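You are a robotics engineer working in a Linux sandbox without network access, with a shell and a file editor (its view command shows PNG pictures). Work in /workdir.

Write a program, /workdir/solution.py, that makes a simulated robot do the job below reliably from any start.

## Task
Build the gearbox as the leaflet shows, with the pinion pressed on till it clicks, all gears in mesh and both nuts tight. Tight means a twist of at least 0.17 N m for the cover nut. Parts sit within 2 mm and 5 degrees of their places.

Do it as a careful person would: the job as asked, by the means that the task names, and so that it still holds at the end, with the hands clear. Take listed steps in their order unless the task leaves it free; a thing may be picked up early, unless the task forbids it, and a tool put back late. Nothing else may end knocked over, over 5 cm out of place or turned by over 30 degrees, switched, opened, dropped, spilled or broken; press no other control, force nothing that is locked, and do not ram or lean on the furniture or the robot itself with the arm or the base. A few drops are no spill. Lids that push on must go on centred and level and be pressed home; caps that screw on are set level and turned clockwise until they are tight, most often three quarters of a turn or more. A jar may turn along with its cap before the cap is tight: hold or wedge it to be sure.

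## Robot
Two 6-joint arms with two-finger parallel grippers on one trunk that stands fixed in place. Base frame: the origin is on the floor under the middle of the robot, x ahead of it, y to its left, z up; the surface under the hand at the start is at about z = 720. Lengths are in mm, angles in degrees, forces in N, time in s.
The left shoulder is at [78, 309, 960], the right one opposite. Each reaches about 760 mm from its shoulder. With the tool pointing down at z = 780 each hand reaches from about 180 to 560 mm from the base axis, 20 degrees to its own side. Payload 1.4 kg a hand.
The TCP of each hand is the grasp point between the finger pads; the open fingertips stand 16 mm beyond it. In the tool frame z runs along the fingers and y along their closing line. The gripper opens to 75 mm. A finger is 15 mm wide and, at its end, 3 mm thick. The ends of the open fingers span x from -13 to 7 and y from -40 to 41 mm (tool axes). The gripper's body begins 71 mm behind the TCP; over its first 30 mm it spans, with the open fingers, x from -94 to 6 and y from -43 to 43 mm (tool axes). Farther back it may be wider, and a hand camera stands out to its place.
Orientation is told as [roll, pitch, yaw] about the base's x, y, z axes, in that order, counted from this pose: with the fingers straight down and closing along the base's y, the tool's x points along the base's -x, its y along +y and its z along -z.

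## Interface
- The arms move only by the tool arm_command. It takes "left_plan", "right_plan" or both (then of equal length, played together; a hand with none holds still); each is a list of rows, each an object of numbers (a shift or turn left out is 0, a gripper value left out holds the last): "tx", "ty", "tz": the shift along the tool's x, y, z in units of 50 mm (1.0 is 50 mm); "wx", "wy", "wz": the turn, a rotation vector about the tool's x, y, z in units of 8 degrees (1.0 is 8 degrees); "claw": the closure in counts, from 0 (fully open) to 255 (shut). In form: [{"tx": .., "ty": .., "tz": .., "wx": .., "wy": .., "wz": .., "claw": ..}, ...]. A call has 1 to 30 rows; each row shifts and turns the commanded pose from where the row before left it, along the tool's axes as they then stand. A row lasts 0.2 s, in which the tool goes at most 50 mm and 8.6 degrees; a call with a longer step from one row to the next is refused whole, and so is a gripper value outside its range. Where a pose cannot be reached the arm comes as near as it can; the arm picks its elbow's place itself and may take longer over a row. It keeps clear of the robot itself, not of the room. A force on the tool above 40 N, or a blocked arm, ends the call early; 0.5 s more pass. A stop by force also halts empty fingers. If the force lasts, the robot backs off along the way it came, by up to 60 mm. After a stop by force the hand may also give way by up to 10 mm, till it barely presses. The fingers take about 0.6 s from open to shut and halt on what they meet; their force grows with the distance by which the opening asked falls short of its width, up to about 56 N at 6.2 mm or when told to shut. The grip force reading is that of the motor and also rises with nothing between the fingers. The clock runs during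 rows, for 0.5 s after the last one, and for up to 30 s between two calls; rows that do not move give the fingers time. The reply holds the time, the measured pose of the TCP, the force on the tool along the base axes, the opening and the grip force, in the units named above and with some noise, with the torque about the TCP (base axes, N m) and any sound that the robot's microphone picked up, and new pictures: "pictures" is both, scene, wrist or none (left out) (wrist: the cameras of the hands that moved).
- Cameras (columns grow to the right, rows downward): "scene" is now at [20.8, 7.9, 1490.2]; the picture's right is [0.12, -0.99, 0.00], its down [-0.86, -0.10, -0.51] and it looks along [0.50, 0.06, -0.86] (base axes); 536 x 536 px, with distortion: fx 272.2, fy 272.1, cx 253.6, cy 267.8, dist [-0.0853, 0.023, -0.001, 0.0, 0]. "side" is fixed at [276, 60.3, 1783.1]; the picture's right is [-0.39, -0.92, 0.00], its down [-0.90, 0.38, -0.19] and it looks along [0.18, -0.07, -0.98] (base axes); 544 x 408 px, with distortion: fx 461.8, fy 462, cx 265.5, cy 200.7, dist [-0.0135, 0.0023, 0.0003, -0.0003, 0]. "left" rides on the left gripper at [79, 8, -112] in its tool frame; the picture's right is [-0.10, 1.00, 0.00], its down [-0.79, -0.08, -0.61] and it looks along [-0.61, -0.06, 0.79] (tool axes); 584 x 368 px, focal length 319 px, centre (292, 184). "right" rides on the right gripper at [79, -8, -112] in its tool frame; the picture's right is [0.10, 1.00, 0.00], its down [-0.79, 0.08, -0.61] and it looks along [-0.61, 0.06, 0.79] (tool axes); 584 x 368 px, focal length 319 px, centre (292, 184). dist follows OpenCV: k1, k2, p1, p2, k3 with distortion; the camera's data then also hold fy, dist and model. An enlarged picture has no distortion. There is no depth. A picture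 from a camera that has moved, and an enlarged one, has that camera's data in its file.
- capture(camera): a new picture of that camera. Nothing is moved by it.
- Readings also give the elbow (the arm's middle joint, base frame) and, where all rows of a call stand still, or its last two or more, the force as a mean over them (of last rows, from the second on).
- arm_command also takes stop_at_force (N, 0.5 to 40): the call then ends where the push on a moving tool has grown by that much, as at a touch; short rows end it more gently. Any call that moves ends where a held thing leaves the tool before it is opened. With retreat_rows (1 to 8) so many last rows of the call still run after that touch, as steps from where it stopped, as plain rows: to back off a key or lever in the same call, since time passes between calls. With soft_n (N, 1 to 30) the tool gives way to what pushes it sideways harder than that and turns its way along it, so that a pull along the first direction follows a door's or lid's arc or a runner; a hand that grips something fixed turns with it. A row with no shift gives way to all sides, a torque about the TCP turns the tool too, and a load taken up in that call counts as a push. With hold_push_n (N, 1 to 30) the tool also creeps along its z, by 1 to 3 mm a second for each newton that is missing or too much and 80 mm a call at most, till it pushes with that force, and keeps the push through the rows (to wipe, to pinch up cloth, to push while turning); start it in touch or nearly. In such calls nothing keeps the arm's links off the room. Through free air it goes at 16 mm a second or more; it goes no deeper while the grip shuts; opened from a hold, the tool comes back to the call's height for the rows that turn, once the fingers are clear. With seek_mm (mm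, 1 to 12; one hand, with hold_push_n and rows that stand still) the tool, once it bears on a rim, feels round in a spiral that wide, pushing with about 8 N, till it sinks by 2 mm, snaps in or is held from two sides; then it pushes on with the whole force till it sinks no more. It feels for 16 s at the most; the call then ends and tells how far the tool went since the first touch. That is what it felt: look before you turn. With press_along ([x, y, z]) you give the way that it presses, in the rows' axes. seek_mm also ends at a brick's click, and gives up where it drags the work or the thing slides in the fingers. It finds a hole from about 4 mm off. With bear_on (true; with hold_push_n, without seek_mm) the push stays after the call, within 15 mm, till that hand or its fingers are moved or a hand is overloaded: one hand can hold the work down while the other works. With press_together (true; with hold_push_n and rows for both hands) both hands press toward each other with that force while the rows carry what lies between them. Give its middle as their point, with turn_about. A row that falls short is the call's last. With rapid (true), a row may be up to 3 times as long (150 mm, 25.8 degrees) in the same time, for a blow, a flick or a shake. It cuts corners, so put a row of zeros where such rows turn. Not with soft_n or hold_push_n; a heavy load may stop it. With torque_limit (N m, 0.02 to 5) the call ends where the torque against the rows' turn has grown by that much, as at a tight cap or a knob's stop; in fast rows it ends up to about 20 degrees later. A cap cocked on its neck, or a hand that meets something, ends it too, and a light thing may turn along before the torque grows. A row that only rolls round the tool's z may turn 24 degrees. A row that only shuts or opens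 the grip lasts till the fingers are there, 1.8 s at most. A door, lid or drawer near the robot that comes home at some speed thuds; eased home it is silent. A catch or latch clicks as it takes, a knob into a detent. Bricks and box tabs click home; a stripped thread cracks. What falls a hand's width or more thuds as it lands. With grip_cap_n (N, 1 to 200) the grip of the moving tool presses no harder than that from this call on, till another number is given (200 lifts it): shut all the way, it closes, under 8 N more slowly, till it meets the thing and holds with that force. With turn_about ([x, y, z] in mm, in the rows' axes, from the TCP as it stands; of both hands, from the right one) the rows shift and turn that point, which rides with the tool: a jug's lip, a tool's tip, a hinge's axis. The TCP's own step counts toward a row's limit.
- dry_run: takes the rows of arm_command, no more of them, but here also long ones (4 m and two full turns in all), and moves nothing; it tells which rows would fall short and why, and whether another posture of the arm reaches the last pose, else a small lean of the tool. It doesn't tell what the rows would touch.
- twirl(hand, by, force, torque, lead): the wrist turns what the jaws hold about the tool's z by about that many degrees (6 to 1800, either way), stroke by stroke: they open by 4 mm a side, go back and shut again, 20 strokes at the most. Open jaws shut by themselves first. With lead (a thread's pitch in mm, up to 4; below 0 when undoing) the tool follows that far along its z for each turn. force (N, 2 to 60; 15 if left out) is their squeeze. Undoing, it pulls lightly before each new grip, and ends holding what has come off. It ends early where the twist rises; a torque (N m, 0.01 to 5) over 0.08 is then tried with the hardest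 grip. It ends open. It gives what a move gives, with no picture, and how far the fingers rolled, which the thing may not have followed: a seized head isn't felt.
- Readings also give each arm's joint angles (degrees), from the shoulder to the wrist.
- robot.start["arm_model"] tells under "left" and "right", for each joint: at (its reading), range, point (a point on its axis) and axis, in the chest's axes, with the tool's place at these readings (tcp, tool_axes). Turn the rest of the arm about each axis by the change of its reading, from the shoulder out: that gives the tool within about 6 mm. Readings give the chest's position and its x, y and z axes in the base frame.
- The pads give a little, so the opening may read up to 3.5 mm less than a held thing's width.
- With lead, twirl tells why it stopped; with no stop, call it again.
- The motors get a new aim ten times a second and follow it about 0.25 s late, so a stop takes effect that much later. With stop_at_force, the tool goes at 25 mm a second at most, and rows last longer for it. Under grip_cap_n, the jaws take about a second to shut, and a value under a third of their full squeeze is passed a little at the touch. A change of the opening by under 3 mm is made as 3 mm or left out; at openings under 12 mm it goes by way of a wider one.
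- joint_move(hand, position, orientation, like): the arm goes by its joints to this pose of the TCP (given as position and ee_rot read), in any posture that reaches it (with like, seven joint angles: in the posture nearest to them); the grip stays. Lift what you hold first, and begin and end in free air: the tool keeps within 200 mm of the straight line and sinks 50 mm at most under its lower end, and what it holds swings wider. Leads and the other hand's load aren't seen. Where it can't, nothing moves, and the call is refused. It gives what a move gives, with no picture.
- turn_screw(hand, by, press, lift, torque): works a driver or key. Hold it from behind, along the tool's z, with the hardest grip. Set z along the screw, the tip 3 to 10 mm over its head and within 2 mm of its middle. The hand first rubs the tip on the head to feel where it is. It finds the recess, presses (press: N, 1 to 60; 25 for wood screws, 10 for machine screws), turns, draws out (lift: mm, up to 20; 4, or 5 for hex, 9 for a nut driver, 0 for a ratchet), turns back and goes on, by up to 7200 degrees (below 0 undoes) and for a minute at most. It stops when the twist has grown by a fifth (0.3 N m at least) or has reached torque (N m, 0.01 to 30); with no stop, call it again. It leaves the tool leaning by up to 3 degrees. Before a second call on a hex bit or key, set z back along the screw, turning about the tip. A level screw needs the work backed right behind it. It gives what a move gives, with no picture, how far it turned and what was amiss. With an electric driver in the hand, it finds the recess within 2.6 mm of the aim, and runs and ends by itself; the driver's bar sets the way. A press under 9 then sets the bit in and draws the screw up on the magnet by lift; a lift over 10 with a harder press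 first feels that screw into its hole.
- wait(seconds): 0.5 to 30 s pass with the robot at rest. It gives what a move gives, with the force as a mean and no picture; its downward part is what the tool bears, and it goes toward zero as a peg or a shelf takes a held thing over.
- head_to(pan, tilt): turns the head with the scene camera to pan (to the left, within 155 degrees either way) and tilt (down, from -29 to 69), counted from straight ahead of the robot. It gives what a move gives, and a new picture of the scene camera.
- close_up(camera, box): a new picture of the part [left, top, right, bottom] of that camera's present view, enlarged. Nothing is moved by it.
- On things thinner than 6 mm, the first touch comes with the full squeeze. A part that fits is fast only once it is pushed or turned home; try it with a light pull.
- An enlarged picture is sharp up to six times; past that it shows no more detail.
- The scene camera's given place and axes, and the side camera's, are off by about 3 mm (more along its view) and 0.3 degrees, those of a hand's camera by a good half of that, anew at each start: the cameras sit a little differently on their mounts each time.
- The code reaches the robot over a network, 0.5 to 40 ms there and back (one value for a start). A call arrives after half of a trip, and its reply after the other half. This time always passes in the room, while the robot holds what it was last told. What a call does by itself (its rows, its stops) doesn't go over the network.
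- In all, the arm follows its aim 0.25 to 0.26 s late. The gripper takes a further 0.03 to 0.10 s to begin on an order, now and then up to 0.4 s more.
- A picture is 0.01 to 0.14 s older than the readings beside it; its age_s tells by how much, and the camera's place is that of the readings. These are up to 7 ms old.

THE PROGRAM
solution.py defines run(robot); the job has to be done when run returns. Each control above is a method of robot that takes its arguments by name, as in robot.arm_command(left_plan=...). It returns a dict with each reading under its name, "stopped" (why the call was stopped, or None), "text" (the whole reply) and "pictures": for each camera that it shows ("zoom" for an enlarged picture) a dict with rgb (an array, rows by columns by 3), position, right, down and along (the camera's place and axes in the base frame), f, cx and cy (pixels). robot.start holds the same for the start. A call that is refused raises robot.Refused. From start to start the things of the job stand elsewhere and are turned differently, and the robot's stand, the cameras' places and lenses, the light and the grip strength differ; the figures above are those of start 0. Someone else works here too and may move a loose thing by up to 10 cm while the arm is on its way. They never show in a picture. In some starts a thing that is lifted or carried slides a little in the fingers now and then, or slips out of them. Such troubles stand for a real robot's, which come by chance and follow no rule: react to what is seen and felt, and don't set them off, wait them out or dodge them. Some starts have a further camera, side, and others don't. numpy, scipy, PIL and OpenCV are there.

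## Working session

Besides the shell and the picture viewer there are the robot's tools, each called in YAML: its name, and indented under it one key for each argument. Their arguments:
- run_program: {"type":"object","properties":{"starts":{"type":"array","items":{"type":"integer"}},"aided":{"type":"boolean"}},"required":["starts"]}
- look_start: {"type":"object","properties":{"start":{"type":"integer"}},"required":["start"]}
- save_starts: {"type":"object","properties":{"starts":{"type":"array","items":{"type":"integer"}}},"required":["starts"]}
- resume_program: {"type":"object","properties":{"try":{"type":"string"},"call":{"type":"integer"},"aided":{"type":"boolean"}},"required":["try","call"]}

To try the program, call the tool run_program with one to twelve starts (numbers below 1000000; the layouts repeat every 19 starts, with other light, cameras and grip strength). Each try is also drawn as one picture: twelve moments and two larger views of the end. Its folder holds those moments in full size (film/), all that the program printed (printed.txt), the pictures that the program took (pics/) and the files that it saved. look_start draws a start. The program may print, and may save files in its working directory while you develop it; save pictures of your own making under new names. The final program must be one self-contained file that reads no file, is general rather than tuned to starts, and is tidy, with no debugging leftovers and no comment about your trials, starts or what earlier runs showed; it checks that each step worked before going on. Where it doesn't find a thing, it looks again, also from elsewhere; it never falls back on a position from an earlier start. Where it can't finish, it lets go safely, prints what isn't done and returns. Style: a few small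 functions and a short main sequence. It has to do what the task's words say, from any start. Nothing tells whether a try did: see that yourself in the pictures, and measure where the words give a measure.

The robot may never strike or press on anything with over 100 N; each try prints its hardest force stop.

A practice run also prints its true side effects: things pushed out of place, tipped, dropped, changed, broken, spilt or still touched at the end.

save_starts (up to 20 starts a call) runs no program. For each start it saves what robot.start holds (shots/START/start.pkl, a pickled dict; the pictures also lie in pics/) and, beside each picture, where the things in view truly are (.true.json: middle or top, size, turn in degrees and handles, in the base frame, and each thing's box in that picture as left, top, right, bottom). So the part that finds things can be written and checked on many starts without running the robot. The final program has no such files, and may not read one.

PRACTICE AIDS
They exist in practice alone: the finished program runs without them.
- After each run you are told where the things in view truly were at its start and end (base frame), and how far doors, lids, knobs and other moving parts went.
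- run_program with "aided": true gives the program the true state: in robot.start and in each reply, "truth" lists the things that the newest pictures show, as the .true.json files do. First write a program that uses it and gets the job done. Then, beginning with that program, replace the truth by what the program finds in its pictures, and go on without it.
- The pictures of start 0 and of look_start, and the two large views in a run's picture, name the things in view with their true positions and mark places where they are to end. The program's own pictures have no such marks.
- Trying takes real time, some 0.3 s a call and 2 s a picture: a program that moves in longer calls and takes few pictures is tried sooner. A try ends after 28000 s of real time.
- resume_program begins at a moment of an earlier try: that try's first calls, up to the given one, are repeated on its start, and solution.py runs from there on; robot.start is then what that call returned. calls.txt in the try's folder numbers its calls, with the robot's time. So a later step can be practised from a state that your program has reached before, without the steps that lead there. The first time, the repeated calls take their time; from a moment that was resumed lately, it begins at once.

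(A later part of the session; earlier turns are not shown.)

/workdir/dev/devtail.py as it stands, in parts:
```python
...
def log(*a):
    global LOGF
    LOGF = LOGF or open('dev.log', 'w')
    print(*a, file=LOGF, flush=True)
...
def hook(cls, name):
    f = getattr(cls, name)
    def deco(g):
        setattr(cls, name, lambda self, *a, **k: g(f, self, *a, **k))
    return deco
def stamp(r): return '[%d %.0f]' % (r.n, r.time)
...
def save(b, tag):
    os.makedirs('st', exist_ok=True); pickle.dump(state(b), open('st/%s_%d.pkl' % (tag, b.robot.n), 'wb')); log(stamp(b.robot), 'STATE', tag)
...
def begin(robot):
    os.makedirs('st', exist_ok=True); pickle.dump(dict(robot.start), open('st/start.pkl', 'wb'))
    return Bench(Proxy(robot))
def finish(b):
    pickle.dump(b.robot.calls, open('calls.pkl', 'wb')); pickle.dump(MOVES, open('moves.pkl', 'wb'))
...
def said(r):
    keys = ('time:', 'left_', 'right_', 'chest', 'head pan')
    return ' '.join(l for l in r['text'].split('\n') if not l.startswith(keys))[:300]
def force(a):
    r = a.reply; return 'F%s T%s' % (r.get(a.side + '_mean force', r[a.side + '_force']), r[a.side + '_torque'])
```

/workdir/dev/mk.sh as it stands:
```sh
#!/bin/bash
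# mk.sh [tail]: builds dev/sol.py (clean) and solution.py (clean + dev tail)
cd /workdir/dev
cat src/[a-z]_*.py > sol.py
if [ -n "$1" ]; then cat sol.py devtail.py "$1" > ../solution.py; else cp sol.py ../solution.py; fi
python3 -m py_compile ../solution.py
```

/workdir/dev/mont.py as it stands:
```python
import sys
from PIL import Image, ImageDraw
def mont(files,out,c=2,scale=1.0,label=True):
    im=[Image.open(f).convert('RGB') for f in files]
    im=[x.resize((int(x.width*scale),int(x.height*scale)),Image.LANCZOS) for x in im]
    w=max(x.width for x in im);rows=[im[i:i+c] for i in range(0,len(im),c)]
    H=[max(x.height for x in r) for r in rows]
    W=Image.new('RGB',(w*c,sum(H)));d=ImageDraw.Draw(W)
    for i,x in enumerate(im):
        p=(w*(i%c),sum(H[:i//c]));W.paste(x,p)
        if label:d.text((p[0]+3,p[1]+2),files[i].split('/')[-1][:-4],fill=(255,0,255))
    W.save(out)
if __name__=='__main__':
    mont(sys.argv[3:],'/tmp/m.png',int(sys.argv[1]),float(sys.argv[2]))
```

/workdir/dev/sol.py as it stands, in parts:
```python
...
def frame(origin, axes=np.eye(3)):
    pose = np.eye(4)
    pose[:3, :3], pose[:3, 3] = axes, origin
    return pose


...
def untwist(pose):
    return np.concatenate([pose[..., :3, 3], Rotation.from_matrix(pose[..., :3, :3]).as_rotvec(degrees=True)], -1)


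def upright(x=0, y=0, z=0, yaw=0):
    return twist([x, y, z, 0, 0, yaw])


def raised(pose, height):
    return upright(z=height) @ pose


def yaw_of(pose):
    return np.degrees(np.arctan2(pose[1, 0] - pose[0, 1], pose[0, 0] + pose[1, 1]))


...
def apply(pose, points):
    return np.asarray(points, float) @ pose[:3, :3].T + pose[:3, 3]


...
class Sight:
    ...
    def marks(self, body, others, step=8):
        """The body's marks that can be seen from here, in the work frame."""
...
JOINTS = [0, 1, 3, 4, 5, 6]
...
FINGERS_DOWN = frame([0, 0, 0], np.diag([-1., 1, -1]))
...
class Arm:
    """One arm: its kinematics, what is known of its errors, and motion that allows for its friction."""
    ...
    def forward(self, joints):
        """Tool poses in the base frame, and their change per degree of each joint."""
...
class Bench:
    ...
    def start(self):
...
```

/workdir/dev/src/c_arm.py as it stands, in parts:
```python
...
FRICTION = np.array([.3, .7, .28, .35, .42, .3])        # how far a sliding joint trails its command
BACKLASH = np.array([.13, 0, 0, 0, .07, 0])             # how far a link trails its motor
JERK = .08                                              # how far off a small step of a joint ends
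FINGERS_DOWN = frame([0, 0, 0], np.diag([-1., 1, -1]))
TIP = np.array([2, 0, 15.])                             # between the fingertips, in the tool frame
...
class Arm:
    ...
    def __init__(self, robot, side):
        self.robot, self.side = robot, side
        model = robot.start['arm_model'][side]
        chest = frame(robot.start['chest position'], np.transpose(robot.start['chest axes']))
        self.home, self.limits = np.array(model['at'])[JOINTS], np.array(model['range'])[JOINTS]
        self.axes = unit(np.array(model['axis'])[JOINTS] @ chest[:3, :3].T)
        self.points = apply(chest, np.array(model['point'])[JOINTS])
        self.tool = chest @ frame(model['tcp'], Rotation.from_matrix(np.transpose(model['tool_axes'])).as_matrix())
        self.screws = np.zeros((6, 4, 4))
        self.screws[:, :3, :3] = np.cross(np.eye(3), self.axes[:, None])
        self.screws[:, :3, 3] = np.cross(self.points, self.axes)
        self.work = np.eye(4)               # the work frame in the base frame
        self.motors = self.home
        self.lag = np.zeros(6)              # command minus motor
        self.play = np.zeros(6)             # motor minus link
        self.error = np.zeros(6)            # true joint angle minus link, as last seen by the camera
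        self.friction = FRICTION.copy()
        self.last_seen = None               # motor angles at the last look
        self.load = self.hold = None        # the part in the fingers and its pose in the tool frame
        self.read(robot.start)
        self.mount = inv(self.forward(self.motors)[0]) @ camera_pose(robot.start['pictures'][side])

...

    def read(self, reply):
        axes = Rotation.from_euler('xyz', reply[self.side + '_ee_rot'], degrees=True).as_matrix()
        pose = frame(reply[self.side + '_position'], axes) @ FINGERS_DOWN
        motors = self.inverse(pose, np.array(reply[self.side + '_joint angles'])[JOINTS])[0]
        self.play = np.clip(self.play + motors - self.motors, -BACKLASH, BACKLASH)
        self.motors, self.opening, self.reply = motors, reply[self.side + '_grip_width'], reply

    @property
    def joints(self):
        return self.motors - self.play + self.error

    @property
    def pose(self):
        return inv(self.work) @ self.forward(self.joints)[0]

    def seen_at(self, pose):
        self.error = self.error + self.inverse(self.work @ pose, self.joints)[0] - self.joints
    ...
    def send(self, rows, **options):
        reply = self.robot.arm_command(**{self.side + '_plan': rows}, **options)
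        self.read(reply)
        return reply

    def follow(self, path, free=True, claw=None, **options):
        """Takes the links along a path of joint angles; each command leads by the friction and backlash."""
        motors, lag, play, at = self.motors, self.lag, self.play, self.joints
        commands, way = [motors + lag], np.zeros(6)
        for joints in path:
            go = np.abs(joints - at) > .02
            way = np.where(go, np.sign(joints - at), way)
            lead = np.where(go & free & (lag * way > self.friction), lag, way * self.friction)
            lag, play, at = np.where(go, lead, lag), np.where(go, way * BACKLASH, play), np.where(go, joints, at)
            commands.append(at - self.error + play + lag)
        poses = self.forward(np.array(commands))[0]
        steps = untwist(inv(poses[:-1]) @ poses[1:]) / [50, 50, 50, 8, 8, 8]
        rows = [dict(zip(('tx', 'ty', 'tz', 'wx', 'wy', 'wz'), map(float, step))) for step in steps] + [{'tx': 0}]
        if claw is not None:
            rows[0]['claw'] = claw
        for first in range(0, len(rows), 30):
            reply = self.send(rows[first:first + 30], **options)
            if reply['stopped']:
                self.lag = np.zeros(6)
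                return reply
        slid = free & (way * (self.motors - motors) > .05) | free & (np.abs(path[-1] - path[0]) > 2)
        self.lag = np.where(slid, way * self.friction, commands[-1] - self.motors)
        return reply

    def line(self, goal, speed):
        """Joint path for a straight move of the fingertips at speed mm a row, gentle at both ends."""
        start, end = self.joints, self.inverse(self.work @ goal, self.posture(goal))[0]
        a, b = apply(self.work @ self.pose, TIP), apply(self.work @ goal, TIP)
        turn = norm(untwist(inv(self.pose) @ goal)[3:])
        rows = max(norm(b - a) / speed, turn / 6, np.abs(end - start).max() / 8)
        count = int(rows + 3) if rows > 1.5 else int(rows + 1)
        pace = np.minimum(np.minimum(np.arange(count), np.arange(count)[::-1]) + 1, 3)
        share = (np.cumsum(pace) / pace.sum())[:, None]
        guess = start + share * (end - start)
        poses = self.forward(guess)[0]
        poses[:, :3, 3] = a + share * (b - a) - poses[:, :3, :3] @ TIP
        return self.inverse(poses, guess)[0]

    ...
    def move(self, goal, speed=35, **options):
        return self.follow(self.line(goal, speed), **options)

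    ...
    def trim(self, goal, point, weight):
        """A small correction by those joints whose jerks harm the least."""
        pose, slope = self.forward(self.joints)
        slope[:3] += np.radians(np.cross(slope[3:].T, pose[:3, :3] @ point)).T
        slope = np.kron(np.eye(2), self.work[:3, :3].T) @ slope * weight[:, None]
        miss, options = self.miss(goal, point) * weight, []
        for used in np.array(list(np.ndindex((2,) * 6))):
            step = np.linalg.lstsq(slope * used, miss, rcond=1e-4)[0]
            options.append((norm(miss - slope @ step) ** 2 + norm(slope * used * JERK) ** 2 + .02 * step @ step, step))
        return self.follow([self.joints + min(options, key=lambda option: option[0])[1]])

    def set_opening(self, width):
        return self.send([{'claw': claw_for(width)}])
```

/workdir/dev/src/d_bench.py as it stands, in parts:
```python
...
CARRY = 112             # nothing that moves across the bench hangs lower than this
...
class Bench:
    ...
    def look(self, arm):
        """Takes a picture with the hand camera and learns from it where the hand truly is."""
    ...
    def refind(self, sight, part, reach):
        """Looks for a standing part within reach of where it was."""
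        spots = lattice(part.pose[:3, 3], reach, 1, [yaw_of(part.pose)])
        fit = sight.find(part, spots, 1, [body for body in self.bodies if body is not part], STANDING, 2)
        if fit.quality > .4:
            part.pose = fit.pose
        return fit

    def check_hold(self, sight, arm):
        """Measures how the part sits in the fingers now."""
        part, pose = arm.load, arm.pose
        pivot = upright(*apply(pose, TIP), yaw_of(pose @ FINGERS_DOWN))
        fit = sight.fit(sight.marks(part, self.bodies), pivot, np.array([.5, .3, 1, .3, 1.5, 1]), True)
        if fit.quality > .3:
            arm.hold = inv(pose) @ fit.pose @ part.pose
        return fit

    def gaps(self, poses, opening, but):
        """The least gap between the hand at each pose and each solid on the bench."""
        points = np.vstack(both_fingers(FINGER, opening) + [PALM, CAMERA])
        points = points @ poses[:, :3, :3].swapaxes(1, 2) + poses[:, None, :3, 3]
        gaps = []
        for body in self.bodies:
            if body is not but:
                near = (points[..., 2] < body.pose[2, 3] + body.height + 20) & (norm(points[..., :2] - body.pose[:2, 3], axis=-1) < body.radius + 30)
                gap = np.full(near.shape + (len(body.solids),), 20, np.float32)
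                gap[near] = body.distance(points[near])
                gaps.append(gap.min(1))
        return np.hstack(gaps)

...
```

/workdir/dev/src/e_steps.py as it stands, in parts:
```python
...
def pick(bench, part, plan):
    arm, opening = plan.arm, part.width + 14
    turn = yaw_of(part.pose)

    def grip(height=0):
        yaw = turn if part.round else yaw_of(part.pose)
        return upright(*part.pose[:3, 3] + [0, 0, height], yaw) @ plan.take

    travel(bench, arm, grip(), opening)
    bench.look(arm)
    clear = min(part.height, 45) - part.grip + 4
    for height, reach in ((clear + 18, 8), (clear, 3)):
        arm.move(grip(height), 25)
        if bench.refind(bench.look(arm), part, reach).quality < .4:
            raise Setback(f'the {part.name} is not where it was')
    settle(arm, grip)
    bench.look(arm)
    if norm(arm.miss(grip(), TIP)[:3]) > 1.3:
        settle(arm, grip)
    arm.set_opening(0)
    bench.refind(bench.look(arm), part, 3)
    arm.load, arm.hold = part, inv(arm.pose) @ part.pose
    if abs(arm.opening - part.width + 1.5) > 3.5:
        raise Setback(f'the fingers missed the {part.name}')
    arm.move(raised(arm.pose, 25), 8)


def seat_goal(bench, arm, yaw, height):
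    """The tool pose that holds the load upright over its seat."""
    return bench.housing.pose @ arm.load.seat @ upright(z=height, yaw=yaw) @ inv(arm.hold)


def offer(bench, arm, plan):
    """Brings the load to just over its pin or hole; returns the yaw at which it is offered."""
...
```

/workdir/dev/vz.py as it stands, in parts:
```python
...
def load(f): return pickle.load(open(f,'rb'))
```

```bash
cd /workdir/runs/001_start0/pics; python3 -c "
from PIL import Image
import glob
for f in sorted(glob.glob('*zoom.png')): print(f, Image.open(f).size)
"; cd /workdir/dev; python3 mont.py 3 0.55 ../runs/001_start0/pics/00[1-9]_zoom.png
```

```text
001_zoom.png (536, 536)
002_zoom.png (536, 536)
003_zoom.png (536, 536)
004_zoom.png (536, 536)
005_zoom.png (536, 536)
006_zoom.png (536, 536)
007_zoom.png (536, 536)
008_zoom.png (536, 536)
009_zoom.png (536, 536)
```

View /tmp/m.png

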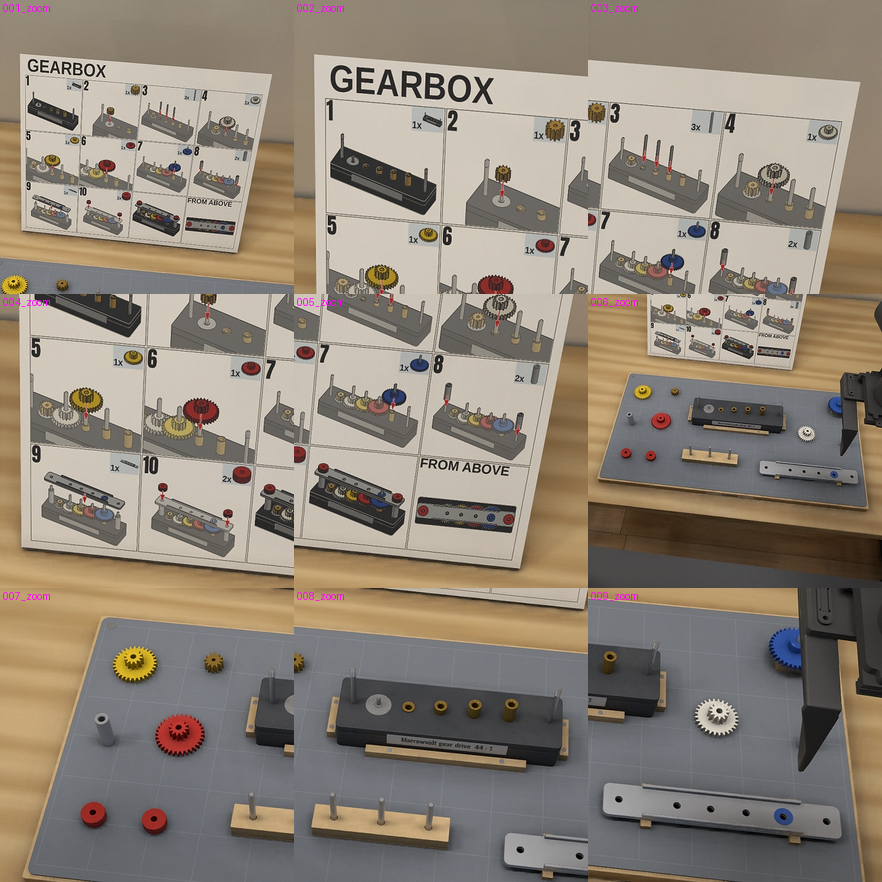

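```bash
cd /workdir/dev; ./mk.sh; cat > u6.py <<'E'
import pickle,sys,numpy as np
from sol import *
np.set_printoptions(precision=2,suppress=True,linewidth=200)
class R: pass
for d in ['008_start12','008_start3']:
    r=R(); r.start=pickle.load(open(f'../runs/{d}/st/start.pkl','rb'))
    calls=pickle.load(open(f'../runs/{d}/calls.pkl','rb'))
    for side in ('left','right'):
        a=Arm(r,side); out=[]
        for n,name,k,rep in calls:
            if side+'_position' not in rep: continue
            j=np.array(rep[side+'_joint angles'])[JOINTS]
            axes = Rotation.from_euler('xyz', rep[side + '_ee_rot'], degrees=True).as_matrix()
            pose = frame(rep[side + '_position'], axes) @ FINGERS_DOWN
            f=a.forward(j)[0]
            m=untwist(pose@inv(f)); m[:3]=pose[:3,3]-f[:3,3]
            out.append(np.r_[j,m])
        out=np.array(out)
        print(d,side); print('mean',out[:,6:].mean(0),'sd',out[:,6:].std(0))
        if side=='right': print(out[-8:])
    print(r.start['arm_model']['left'])
E
python3 u6.py
```

```text
008_start12 left
mean [ 0.03 -0.06  0.17 -0.02 -0.    0.  ] sd [0.23 0.22 0.22 0.04 0.06 0.06]
008_start12 right
mean [-0.12  0.07  0.03  0.    0.02  0.03] sd [0.14 0.14 0.15 0.03 0.06 0.05]
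[[-38.4   -0.1  106.    74.4   90.6  -18.2   -0.21  -0.02   0.15  -0.01   0.03  -0.  ]
 [-38.4   -0.1  106.    74.4   90.6  -18.2   -0.21  -0.02   0.15  -0.01   0.03  -0.  ]
 [-38.3   -0.1  106.    74.5   90.6  -18.1    0.12  -0.15   0.17  -0.07  -0.04   0.1 ]
 [-38.4   -0.1  106.    74.4   90.6  -18.2   -0.01   0.08   0.15  -0.01   0.03  -0.  ]
 [-38.4   -0.1  106.    74.4   90.6  -18.2   -0.01   0.08   0.15  -0.01   0.03  -0.  ]
 [-38.4   -0.1  106.    74.4   90.6  -18.2   -0.01   0.08   0.15  -0.01   0.03  -0.  ]
 [-38.4   -0.1  106.    74.4   90.6  -18.2   -0.01   0.08   0.15  -0.01   0.03  -0.  ]
 [-38.4   -0.1  106.    74.4   90.6  -18.2   -0.01   0.08   0.15  -0.01   0.03  -0.  ]]
{'at': [43.3, 15.18, 0.0, 89.71, 74.59, 89.39, 43.14], 'range': [[-148.0, 173.0], [-88.0, 118.0], [0.0, 0.0], [2.0, 175.0], [-88.0, 88.0], [2.0, 178.0], [-118.0, 118.0]], 'point': [[60.0, 300.0, -40.9], [74.5, 286.3, 0.0], [74.5, 286.3, 0.0], [124.9, 238.9, 254.8], [308.4, 65.9, 249.8], [337.6, 38.4, 176.1], [308.9, 65.0, 140.5]], 'axis': [[0.0, 0.0, -1.0], [0.6858, 0.7278, 0.0], [0.0, 0.0, 0.0], [0.6858, 0.7278, 0.0], [0.6858, 0.7278, 0.0], [0.7277, -0.6858, 0.0089], [0.0008, 0.0138, 0.9999]], 'slides': [False, False, False, False, False, False, False], 'tcp': [264.7, 63.3, 9.5], 'tool_axes': [[-1.0, 0.0029, 0.0008], [0.0029, 0.9999, -0.0138], [-0.0008, -0.0138, -0.9999]]}
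008_start3 left
mean [ 0.05 -0.23  0.22 -0.01  0.01 -0.03] sd [0.18 0.3  0.29 0.05 0.05 0.05]
008_start3 right
mean [-0.08  0.03  0.27  0.02  0.02 -0.03] sd [0.17 0.09 0.14 0.04 0.06 0.  ]
[[-38.2   -0.4  106.1   74.3   90.   -17.8   -0.09   0.06   0.15   0.04   0.09  -0.03]
 [-38.2   -0.4  106.1   74.3   90.   -17.8   -0.09   0.06   0.15   0.04   0.09  -0.03]
 [-38.2   -0.4  106.1   74.3   90.   -17.8   -0.09   0.06   0.15   0.04   0.09  -0.03]
 [-38.2   -0.4  106.1   74.3   90.   -17.8   -0.09   0.06   0.15   0.04   0.09  -0.03]
 [-38.2   -0.4  106.1   74.3   90.   -17.8   -0.09   0.06   0.15   0.04   0.09  -0.03]
 [-38.2   -0.4  106.1   74.3   90.   -17.8   -0.09   0.06   0.15   0.04   0.09  -0.03]
 [-38.2   -0.4  106.1   74.3   90.   -17.8   -0.09   0.06   0.15   0.04   0.09  -0.03]
 [-38.2   -0.4  106.1   74.3   90.   -17.8   -0.09   0.06   0.15   0.04   0.09  -0.03]]
{'at': [-37.42, 5.48, 0.0, 102.33, 72.43, 90.95, -37.37], 'range': [[-148.0, 173.0], [-88.0, 118.0], [0.0, 0.0], [2.0, 175.0], [-88.0, 88.0], [2.0, 178.0], [-118.0, 118.0]], 'point': [[60.0, 300.0, -40.9], [75.9, 312.1, 0.0], [75.9, 312.1, 0.0], [95.9, 327.5, 262.8], [295.7, 480.3, 245.0], [326.9, 504.2, 170.8], [295.0, 480.6, 135.7]], 'axis': [[0.0, 0.0, -1.0], [-0.6077, 0.7942, 0.0], [0.0, 0.0, 0.0], [-0.6077, 0.7942, 0.0], [-0.6077, 0.7942, 0.0], [0.7942, 0.6077, -0.0042], [0.0134, -0.0106, 0.9999]], 'slides': [False, False, False, False, False, False, False], 'tcp': [249.3, 481.9, 5.3], 'tool_axes': [[-0.9999, -0.0009, 0.0134], [-0.0008, 0.9999, 0.0106], [-0.0134, 0.0106, -0.9999]]}
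```

```bash
cd /workdir/dev; nproc; python3 - <<'E'
import re
s=open('src/c_arm.py').read()
a=s.index("    def read(self, reply):"); b=s.index("    @property\n    def joints")
s=s[:a]+'''    def read(self, reply):
        """Takes the motors' angles from a reply; the tool's position refines their last digit."""
        motors = np.array(reply[self.side + '_joint angles'])[JOINTS]
        pose, slope = self.forward(motors)
        miss = reply[self.side + '_position'] - pose[:3, 3]
        motors = motors + np.linalg.solve(slope[:3].T @ slope[:3] + 4 * np.eye(6), slope[:3].T @ miss)
        self.play = np.clip(self.play + motors - self.motors, -BACKLASH, BACKLASH)
        self.motors, self.opening, self.reply = motors, reply[self.side + '_grip_width'], reply

'''+s[b:]
a=s.index("    def follow(self"); b=s.index("    def line(self")
s=s[:a]+'''    def command(self, targets, claw=None, **options):
        """Plays joint commands as rows of tool steps."""
        poses = self.forward(np.vstack([self.motors + self.lag, targets]))[0]
        steps = untwist(inv(poses[:-1]) @ poses[1:]) / [50, 50, 50, 8, 8, 8]
        rows = [dict(zip(('tx', 'ty', 'tz', 'wx', 'wy', 'wz'), map(float, step))) for step in steps] + [{'tx': 0}]
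        if claw is not None:
            rows[0]['claw'] = claw
        for first in range(0, len(rows), 30):
            reply = self.send(rows[first:first + 30], **options)
            if reply['stopped']:
                break
        self.lag = np.zeros(6) if reply['stopped'] else targets[-1] - self.motors
        return reply

    def follow(self, path, free=True, push=0, **options):
        """Takes the links along a path of joint angles; each command leads by the friction and backlash."""
        motors, lag, play, at = self.motors, self.lag, self.play, self.joints
        targets, way = [], np.zeros(6)
        for joints in path:
            go = np.abs(joints - at) > .02
            way = np.where(go, np.sign(joints - at), way)
            lead = np.where(go & self.free & (lag * way > self.friction), lag, way * self.friction)
            lag = np.where(go, lead, lag if self.free else np.clip(lag, -self.friction, self.friction))
            play, at = np.where(go, way * BACKLASH, play), np.where(go, joints, at)
            targets.append(at - self.error + play + lag)
        reply = self.command(targets + self.wind_up(push), **options)
        self.free = free
        if free and not reply['stopped']:
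            slid = (way * (self.motors - motors) > .05) | (np.abs(path[-1] - path[0]) > 2)
            self.lag = np.where(slid, way * self.friction, self.lag)
        return reply

    def wind_up(self, push):
        """By how much the commands must lead the motors for the load to be pushed straight down (N)."""
        slope = self.slope_at(self.hold[:3, 3] if self.load else TIP)
        return -push * np.degrees(np.degrees(slope[2])) / 1000 / STIFFNESS

    def press(self, push):
        """Pushes straight down on what the hand touches, or eases off."""
        lag = self.wind_up(push)
        self.free = False
        return self.command(self.motors + np.linspace(self.lag, lag, int(np.abs(lag - self.lag).max() / 1.2) + 2)[1:])

    def slope_at(self, point):
        """How a point that rides on the tool shifts and turns in the work frame per degree of each joint."""
        pose, slope = self.forward(self.joints)
        slope[:3] += np.radians(np.cross(slope[3:].T, pose[:3, :3] @ point)).T
        return np.kron(np.eye(2), self.work[:3, :3].T) @ slope

'''+s[b:]
s=s.replace('''        pose, slope = self.forward(self.joints)
        slope[:3] += np.radians(np.cross(slope[3:].T, pose[:3, :3] @ point)).T
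        slope = np.kron(np.eye(2), self.work[:3, :3].T) @ slope * weight[:, None]
''','''        slope = self.slope_at(point) * weight[:, None]
''')
s=s.replace("JERK = .08 ","STIFFNESS = np.array([80, 80, 80, 10, 10, 10.])         # N m per radian\nJERK = .08 ")
s=s.replace("        self.friction = FRICTION.copy()\n","        self.friction = FRICTION.copy()\n        self.free = True                    # whether the last move was through free air\n")
open('src/c_arm.py','w').write(s)

s=open('src/d_bench.py').read()
a=s.index("    def check_hold"); b=s.index("    def gaps")
s=s[:a]+'''    def check_hold(self, sight, arm):
        """Measures how the part sits in the fingers now."""
        part, pose = arm.load, arm.pose
        arm.hold = arm.grasp
        pivot = upright(*apply(pose, TIP), yaw_of(pose @ FINGERS_DOWN))
        others = self.bodies
        fit = sight.fit(sight.marks(part, others), pivot, np.array([.5, .3, .5, .2, 1, 1]), True)
        if fit.quality > .3:
            arm.hold = inv(pose) @ fit.pose @ part.pose
        return fit

'''+s[b:]
open('src/d_bench.py','w').write(s)
s=open('src/e_steps.py').read()
s=s.replace("    arm.load, arm.hold = part, inv(arm.pose) @ part.pose\n","    arm.load = part\n    arm.hold = arm.grasp = inv(arm.pose) @ part.pose\n")
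s=s.rstrip()+'''


def height_of(bench, arm):
    """How high the load is over its seat."""
    return (inv(bench.housing.pose @ arm.load.seat) @ arm.pose @ arm.hold)[2, 3]


def release(bench, arm):
    part = arm.load
    arm.press(0)
    part.pose, part.placed, arm.load = arm.pose @ arm.hold, True, None
    arm.set_opening(part.width + 7)
    arm.move(raised(arm.pose, max(CARRY - apply(arm.pose, TIP)[2], 20)), 12)


'''
open('src/e_steps.py','w').write(s)
s=open('devtail.py').read()
s=s.replace("'head pan')","'head pan', 'left joints', 'right joints')")
s+='''@hook(Arm, 'press')
def _(f, a, push):
    r = f(a, push); log(stamp(a.robot), 'press', push, 'at', untwist(a.pose @ a.hold), force(a), 'lag', a.lag, said(r)); return r
def truth(b, name):
    b.robot.capture(camera='scene')
    return [(t['name'], t.get('middle', t.get('top')), t.get('turn')) for t in b.robot.truth if name in t['name']]
'''
open('devtail.py','w').write(s)
E
cat > x4.py <<'E'
def run(robot):
    b = begin(robot)
    try:
        b.start(); save(b, 'start')
        for p in b.parts[:4]:
            plan, c = b.plan(p); a = plan.arm; log('=====', p.name, a.side, plan.tilt)
            pick(b, p, plan); yaw = offer(b, a, plan); save(b, 'offered')
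            a.move(seat_goal(b, a, yaw, p.entry - 4), 3, free=False); log(force(a), height_of(b, a))
            a.press(3); b.check_hold(b.look(a), a)
            a.move(seat_goal(b, a, yaw, 0), 5, free=False); log(force(a), height_of(b, a))
            for f in ((8, 14, 20, 26, 32) if p.name == 'pinion' else (3, 6, 6)):
                r = a.press(f); b.check_hold(b.look(a), a)
                if 'click' in r['text'] or r['stopped']: break
            release(b, a); s = b.look(a); b.refind(s, p, 2); save(b, 'placed')
            log(b.robot.truth)
    finally:
        finish(b)
E
./mk.sh x4.py; python3 -c "
import json;print(json.load(open('../shots/0/pics/000_scene.true.json')))" | cut -c1-600
```

```text
2
{'time_s': 0.0, 'things': [{'name': 'gear axle', 'centre': [422.0, 90.0, 772.0], 'size': [6.0, 6.0, 58.0], 'yaw': -90.0, 'tilt': 0, 'foot_top_z': [743.0, 801.0]}, {'name': 'gear axle', 'centre': [422.0, 45.0, 772.0], 'size': [6.0, 6.0, 58.0], 'yaw': -90.0, 'tilt': 0, 'foot_top_z': [743.0, 801.0]}, {'name': 'gear axle', 'centre': [422.0, 0.0, 772.0], 'size': [6.0, 6.0, 58.0], 'yaw': -90.0, 'tilt': 0, 'foot_top_z': [743.0, 801.0]}, {'name': 'white gear', 'centre': [522.0, -185.0, 748.0], 'size': [44.0, 44.0, 17.0], 'yaw': -90.0, 'tilt': 0, 'foot_top_z': [740.0, 757.0], 'box': [323, 254, 337, 266
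```

run_program:
  starts: [12,3]
  aided: true

```text
start 12: the program crashed; ended at 28 s after 9 calls; force stops 0; side effects: none; picture: runs/010_start12/film.png
truly, at the start (base frame, mm): gear axle middle [272.0, 90.0, 772.0], turned -90.0 degrees; gear axle middle [272.0, 45.0, 772.0], turned -90.0 degrees; gear axle middle [272.0, 0.0, 772.0], turned -90.0 degrees; white gear middle [372.0, -185.0, 748.0], turned -90.0 degrees; yellow gear middle [452.0, 245.0, 748.0], turned -90.0 degrees; red gear middle [367.0, 180.0, 748.0], turned -90.0 degrees; blue output gear middle [457.0, -265.0, 769.0], turned -90.0 degrees; cover pillar middle [352.0, 252.0, 760.0], turned -90.0 degrees; cover pillar middle [352.0, -272.0, 760.0], turned -90.0 degrees; bearing cover middle [262.0, -185.0, 752.0], turned -90.0 degrees; motor pinion middle [462.0, 160.0, 746.0], turned -90.0 degrees; cover nut middle [262.0, 245.0, 746.0], turned -90.0 degrees; cover nut middle [262.0, 185.0, 746.0], turned -90.0 degrees; motor spindle middle [397.0, 62.0, 779.0], turned to 0.0 degrees (shut 0.0, open 360.0); motor housing middle [397.0, -10.0, 784.0], turned -90.0 degrees; grey work board middle [357.0, -10.0, 739.0], turned -90.0 degrees
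truly, at the end (base frame, mm): gear axle middle [272.0, 90.0, 772.0], turned -90.0 degrees; gear axle middle [272.0, 45.0, 772.0], turned -90.0 degrees; gear axle middle [272.0, 0.0, 772.0], turned -90.0 degrees; white gear middle [372.0, -185.0, 748.0], turned -90.0 degrees; yellow gear middle [452.0, 245.0, 748.0], turned -90.0 degrees; red gear middle [367.0, 180.0, 748.0], turned -90.0 degrees; blue output gear middle [457.0, -265.0, 769.0], turned -90.0 degrees; cover pillar middle [352.0, 252.0, 760.0], turned -90.0 degrees; cover pillar middle [352.0, -272.0, 760.0], turned -90.0 degrees; bearing cover middle [262.0, -185.0, 752.0], turned -90.0 degrees; motor pinion middle [452.0, 109.0, 746.0], turned -88.0 degrees; cover nut middle [262.0, 245.0, 746.0], turned -90.0 degrees; cover nut middle [262.0, 185.0, 746.0], turned -90.0 degrees; motor spindle middle [397.0, 62.0, 779.0], turned to 0.0 degrees (shut 0.0, open 360.0); motor housing middle [397.0, -10.0, 784.0], turned -90.0 degrees; grey work board middle [357.0, -10.0, 739.0], turned -90.0 degrees
truly, parts that move: motor spindle turns from 0 (shut) to 360 (open) degrees: 0 at the start, 0 to 0 on the way, 0 at the end
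Traceback (most recent call last):
  File "solution.py", line 973, in run
    pick(b, p, plan); yaw = offer(b, a, plan); save(b, 'offered')
    ~~~~^^^^^^^^^^^^
  File "solution.py", line 821, in pick
    raise Setback(f'the {part.name} is not where it was')
<run_path>.Setback: the pinion is not where it was

start 3: the program crashed; ended at 114 s after 107 calls; force stops 0; side effects: none; picture: runs/010_start3/film.png
truly, at the start (base frame, mm): gear axle middle [422.0, 190.0, 772.0], turned -90.0 degrees; gear axle middle [422.0, 145.0, 772.0], turned -90.0 degrees; gear axle middle [422.0, 100.0, 772.0], turned -90.0 degrees; white gear middle [522.0, -85.0, 748.0], turned -90.0 degrees; yellow gear middle [602.0, 345.0, 748.0], turned -90.0 degrees; red gear middle [517.0, 280.0, 748.0], turned -90.0 degrees; blue output gear middle [607.0, -165.0, 769.0], turned -90.0 degrees; cover pillar middle [502.0, 352.0, 760.0], turned -90.0 degrees; cover pillar middle [502.0, -172.0, 760.0], turned -90.0 degrees; bearing cover middle [412.0, -85.0, 752.0], turned -90.0 degrees; motor pinion middle [612.0, 260.0, 746.0], turned -90.0 degrees; cover nut middle [412.0, 345.0, 746.0], turned -90.0 degrees; cover nut middle [412.0, 285.0, 746.0], turned -90.0 degrees; grey work board middle [507.0, 90.0, 739.0], turned -90.0 degrees; motor housing middle [547.0, 90.0, 784.0], turned -90.0 degrees
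truly, at the end (base frame, mm): gear axle middle [556.0, 128.0, 803.0], turned -95.0 degrees; gear axle middle [422.0, 145.0, 772.0], turned -90.0 degrees; gear axle middle [422.0, 100.0, 772.0], turned -90.0 degrees; white gear middle [522.0, -85.0, 748.0], turned -90.0 degrees; yellow gear middle [602.0, 345.0, 748.0], turned -90.0 degrees; red gear middle [517.0, 280.0, 748.0], turned -90.0 degrees; blue output gear middle [607.0, -165.0, 769.0], turned -90.0 degrees; cover pillar middle [502.0, 352.0, 760.0], turned -90.0 degrees; cover pillar middle [502.0, -172.0, 760.0], turned -90.0 degrees; bearing cover middle [412.0, -85.0, 752.0], turned -90.0 degrees; motor pinion middle [547.0, 162.0, 781.0], turned -161.0 degrees; cover nut middle [412.0, 345.0, 746.0], turned -90.0 degrees; cover nut middle [412.0, 285.0, 746.0], turned -90.0 degrees; grey work board middle [507.0, 90.0, 739.0], turned -90.0 degrees; motor spindle middle [547.0, 162.0, 779.0], turned to 3.6 degrees (shut 0.0, open 360.0); motor housing middle [547.0, 90.0, 784.0], turned -90.0 degrees
truly, parts that move: motor spindle turns from 0 (shut) to 360 (open) degrees: 0 at the start, -0.3 to 3.6 on the way, 3.6 at the end
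Traceback (most recent call last):
  File "solution.py", line 973, in run
    pick(b, p, plan); yaw = offer(b, a, plan); save(b, 'offered')
    ~~~~^^^^^^^^^^^^
  File "solution.py", line 821, in pick
    raise Setback(f'the {part.name} is not where it was')
<run_path>.Setback: the axle is not where it was
```

```bash
cd /workdir; grep -v "^\[.*move" runs/010_start3/dev.log | cut -c1-220 | tail -75
```

```text
[36 52] look l q0.76 sd0.11 corr [ 0.19 -0.01 -0.07 -0.01 -0.02  0.08] tip [-0.76 74.05 50.79] load [-0.57 71.85 45.96  0.42 -0.06 15.64]
[38 53] look l q0.76 sd0.11 corr [ 0.08  0.12  0.06  0.04 -0.02 -0.01] tip [-0.69 74.09 50.75] load [-0.5  71.89 45.92  0.46 -0.08 15.62]
[40 54] look l q0.75 sd0.11 corr [ 0.05 -0.02  0.1   0.    0.02  0.02] tip [-0.82 74.25 50.86] load [-0.64 72.05 46.02  0.52 -0.15 15.17]
[42 55] look l q0.76 sd0.12 corr [-0.2   0.02  0.21  0.01  0.01  0.01] tip [ 1.17 73.76 51.04] load [ 1.38 71.56 46.21  0.36 -0.58 15.18]
[42 55] STATE offered
F[0.0, -0.3, 1.0] T[0.02, -0.03, 0.0] 6.545392912724132
[44 57] press 3 at [ 0.3  72.36 39.92  0.1  -0.36 15.41] F[0.1, -1.0, -0.1] T[-0.05, 0.0, 0.01] lag [-0.13  0.97  0.24  0.83  0.31  0.1 ] 
[45 57] look l q0.76 sd0.11 corr [-0.31 -1.13  0.3  -0.03 -0.04 -0.14] tip [-0.22 73.46 45.04] load [-0.02 71.23 40.23  0.06 -0.39 15.27]
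    hold q0.60 change [ 0.2   0.07 -0.11  0.14  0.04  0.02] sd [0.42 0.15 0.29 0.2  0.81 0.84]
F[-1.3, -0.2, 0.5] T[0.04, 0.02, -0.02] 1.1791165332636773
[47 60] press 8 at [-0.24 71.49 33.5   0.05 -0.18 15.16] F[1.0, -0.5, 8.0] T[-0.06, 0.04, 0.0] lag [-0.07  2.44  1.5   1.43  1.24  0.21] 
[48 60] look l q0.75 sd0.11 corr [ 0.4  -0.19  2.63 -0.1  -0.18  0.05] tip [-0.23 73.48 41.05] load [ 0.17 71.29 36.13 -0.07 -0.35 15.21]
    hold q0.69 change [-0.04  0.02 -0.03  0.17  0.02 -0.12] sd [0.42 0.14 0.28 0.2  0.78 0.75]
[49 61] press 14 at [-1.13 72.22 33.48  0.39 -0.13 14.84] F[-1.2, -0.3, 12.0] T[-0.06, 0.1, 0.04] lag [-0.14  4.64  2.63  2.16  2.19  0.34] 
[50 61] look l q0.76 sd0.11 corr [ 1.24 -0.89  2.51 -0.27 -0.33 -0.01] tip [-0.23 73.48 40.95] load [ 0.13 71.31 36.01  0.08 -0.43 14.83]
    hold q0.68 change [-0.    0.01 -0.01 -0.13 -0.02  0.09] sd [0.42 0.15 0.28 0.2  0.79 0.76]
[51 62] press 20 at [-0.02 71.52 32.31  0.1  -0.38 14.81] F[1.0, 1.0, 18.7] T[-0.12, 0.13, 0.0] lag [-0.1   6.6   3.76  3.57  3.29  0.17] heard: snap
[52 62] look l q0.76 sd0.11 corr [ 0.31 -0.27  2.64 -0.15 -0.22 -0.  ] tip [-0.07 73.4  39.92] load [ 0.3  71.24 34.96 -0.08 -0.58 14.81]
    hold q0.61 change [-0.   -0.03  0.05  0.12  0.02 -0.06] sd [0.42 0.15 0.28 0.2  0.76 0.77]
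[53 64] press 26 at [-2.33 71.75 30.87  0.31  0.04 14.56] F[0.5, -0.2, 24.3] T[-0.17, 0.08, 0.0] lag [-0.03  8.64  4.99  4.03  4.41  0.29] 
[54 64] look l q0.76 sd0.11 corr [ 2.57 -0.5   4.04 -0.12 -0.55  0.02] tip [-0.07 73.44 39.83] load [ 0.28 71.24 34.91  0.12 -0.5  14.58]
    hold q0.62 change [-0.01 -0.01  0.02 -0.16 -0.03  0.06] sd [0.42 0.15 0.28 0.2  0.77 0.75]
[55 65] press 32 at [-2.12 71.51 26.18  0.24  0.23 14.51] F[1.8, -0.9, 28.8] T[-0.2, 0.2, 0.03] lag [-0.05 10.14  6.19  5.36  5.43  0.21] 
[56 65] look l q0.74 sd0.11 corr [ 2.35 -0.24  7.2  -0.14 -0.76  0.01] tip [-0.05 73.46 38.28] load [ 0.29 71.26 33.39  0.01 -0.51 14.52]
    hold q0.59 change [ 0.11 -0.7   1.14  0.3   0.07  0.54] sd [0.42 0.14 0.28 0.2  0.8  0.77]
[57 66] press 0 at [ 6.61 67.88 51.86 -0.74 -2.19 15.09] F[-2.1, 1.2, 3.7] T[-0.04, 0.02, 0.01] lag [0. 0. 0. 0. 0. 0.] stops so far: 1 stopped in row 2 (left hand): the arm was blocked; the commanded pose is now the mea
[58 68] open 28 -> 28.1 0.1 stops so far: 1
[60 70] look l q0.74 sd0.14 corr [ -3.51   2.12 -21.44   0.82   2.21  -0.  ] tip [-3.31 74.95 70.34]
    refind pinion q0.15 [ 7.51 71.13 51.86 17.81]
[60 70] STATE placed
===== axle left 18
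[63 76] look l q0.72 sd0.20 corr [-14.55   5.25 -15.32  -0.06  -0.16  -0.21] tip [-136.48  104.07   98.74]
[65 77] look l q0.73 sd0.17 corr [ 1.15 -0.71  3.37 -0.04 -0.04 -0.06] tip [-127.74  100.69   73.23]
    refind axle q0.50 [-128.06  100.66    3.      1.23]
[67 78] look l q0.72 sd0.17 corr [ 0.37  0.15  1.05 -0.03 -0.04  0.07] tip [-123.98   99.82   58.48]
    refind axle q0.54 [-127.11  100.36    3.      1.51]
[71 81] look l q0.73 sd0.16 corr [-0.21 -0.1  -0.75 -0.05  0.13 -0.04] tip [-127.    100.66   47.05]
[72 82] open 0 -> 4.6 52.4 stops so far: 1
[73 82] look l q0.75 sd0.16 corr [ 0.07  0.   -0.06  0.01 -0.02 -0.01] tip [-127.    100.6    47.11]
    refind axle q0.74 [-125.52   99.84    3.      1.47]
[77 89] look l q0.78 sd0.34 corr [ 5.6  -0.51  7.8   0.06  0.14  0.12] tip [  4.11  42.88 163.16] load [  5.46  42.2  119.04   0.25   0.1   -3.13]
    hold q0.83 change [-0.05 -0.16 -0.05 -0.05 -0.03 -0.04] sd [0.39 0.12 0.34 0.18 0.46 1.  ]
[79 91] look l q0.73 sd0.15 corr [-6.67  3.16 -0.25  0.06  0.06 -0.03] tip [-7.25 44.82 85.97] load [-6.24 43.94 41.79  0.17  0.41 -4.19]
    hold q0.83 change [ 0.7   0.01  0.1  -0.16 -0.58  0.04] sd [0.39 0.11 0.33 0.18 0.4  1.  ]
[81 92] look l q0.75 sd0.14 corr [ 1.06 -0.07  1.48  0.01 -0.05 -0.09] tip [-2.3  43.34 81.47] load [-0.62 42.53 37.4   0.1  -0.11 -3.83]
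    hold q0.82 change [-0.42  0.14  0.01  0.14  0.47  0.01] sd [0.38 0.12 0.33 0.18 0.37 1.  ]
[83 94] look l q0.74 sd0.14 corr [ 0.13 -0.03  0.12  0.02 -0.01 -0.02] tip [-0.11 42.12 80.97] load [ 1.22 41.35 36.91  0.08  0.26 -3.37]
[85 95] look l q0.76 sd0.14 corr [ 0.01 -0.03  0.16  0.02 -0.04  0.08] tip [-2.53 42.84 80.67] load [-1.6  42.22 36.59  0.25  0.79 -3.2 ]
[87 96] look l q0.75 sd0.14 corr [ 0.02  0.   -0.21  0.03  0.11  0.  ] tip [-0.83 42.19 80.68] load [ 0.22 41.52 36.61  0.19  0.64 -3.2 ]
[87 96] STATE offered
F[2.1, 0.2, 3.0] T[0.06, 0.04, 0.03] 12.924804107904784
[89 98] press 3 at [ 2.8  40.66 35.71 -0.05 -0.22 -3.51] F[-0.7, 0.2, 0.7] T[-0.03, 0.03, -0.02] lag [ 0.09  1.02  0.46  0.78 -0.07 -0.01] stops so far: 1
[90 98] look l q0.75 sd0.14 corr [-0.43 -0.01  0.55 -0.05 -0.08 -0.03] tip [ 0.67 41.53 80.31] load [ 2.43 40.61 36.26 -0.1  -0.31 -3.54]
    hold q0.89 change [-0.32  0.12 -0.12  0.14  0.24  0.  ] sd [0.39 0.12 0.33 0.18 0.37 1.  ]
F[0.0, -0.5, 6.7] T[0.06, 0.15, 0.0] 11.558407286669684
[92 102] press 3 at [ 6.81 40.33 35.81 -0.27 -0.83 -3.5 ] F[-2.4, 0.8, 2.4] T[-0.02, 0.03, -0.02] lag [-0.01  0.77  1.34 -0.02  0.04 -0.01] stops so far: 1
[93 102] look l q0.75 sd0.14 corr [-0.07 -1.05  0.31 -0.12 -0.02 -0.06] tip [ 4.71 40.33 80.25] load [ 6.75 39.19 36.12 -0.38 -0.85 -3.56]
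    hold q0.80 change [-0.64  0.13 -0.04  0.22  0.67 -0.03] sd [0.4  0.11 0.33 0.18 0.46 1.  ]
[94 103] press 6 at [ 5.71 39.43 34.92 -0.09  0.15 -3.6 ] F[-2.8, 0.8, 4.9] T[0.02, 0.0, -0.04] lag [-0.03  1.7   1.92  0.9   0.09 -0.02] stops so far: 1
[95 103] look l q0.74 sd0.14 corr [ 0.32 -0.08  1.14 -0.02 -0.09  0.03] tip [ 4.88 40.28 80.24] load [ 6.1  39.33 36.06 -0.11  0.06 -3.57]
    hold q0.81 change [ 0.26 -0.11  0.03 -0.11 -0.29  0.  ] sd [0.39 0.11 0.33 0.18 0.46 1.  ]
[96 104] press 6 at [ 6.33 39.24 35.9  -0.21 -0.22 -3.57] F[-3.1, 0.9, 5.0] T[0.0, -0.01, 0.02] lag [-0.    2.15  1.24  1.41  0.08 -0.02] stops so far: 1
[97 104] look l q0.75 sd0.14 corr [ 0.02  0.01  0.21 -0.   -0.02  0.01] tip [ 4.88 40.29 80.26] load [ 6.36 39.24 36.1  -0.21 -0.24 -3.56]
    hold q0.81 change [ 0.19 -0.04  0.01 -0.05 -0.19  0.01] sd [0.4  0.11 0.33 0.18 0.57 1.  ]
[98 105] press 0 at [ 8.92 38.37 40.38 -0.4  -0.88 -3.55] F[-2.2, 1.9, -0.2] T[-0.01, -0.02, 0.01] lag [-0.01  0.17  0.59 -0.29  0.   -0.  ] stops so far: 1
[99 106] open 13 -> 12.7 0.1 stops so far: 1
[101 108] look l q0.75 sd0.17 corr [ 0.81 -0.11 -4.06  0.07  0.19  0.01] tip [  9.73  38.8  106.38]
    refind axle q0.53 [ 6.38 39.49 40.38 -3.17]
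[101 108] STATE placed
===== axle left 25
[103 112] look l q0.69 sd0.21 corr [-14.49   8.8  -15.9    0.    -0.15   0.03] tip [-138.05   63.36   97.78]
[105 113] look l q0.68 sd0.18 corr [ 1.21 -0.05  3.51 -0.   -0.05 -0.01] tip [-123.82   54.97   75.81]
    refind axle q0.60 [-127.22   55.93    3.     -1.16]
[107 114] look l q0.66 sd0.16 corr [ 0.6  -0.05  1.06  0.    0.01  0.03] tip [-126.08   56.1    57.35]
    refind axle q0.33 [-125.99   58.8     3.     -1.26]
```

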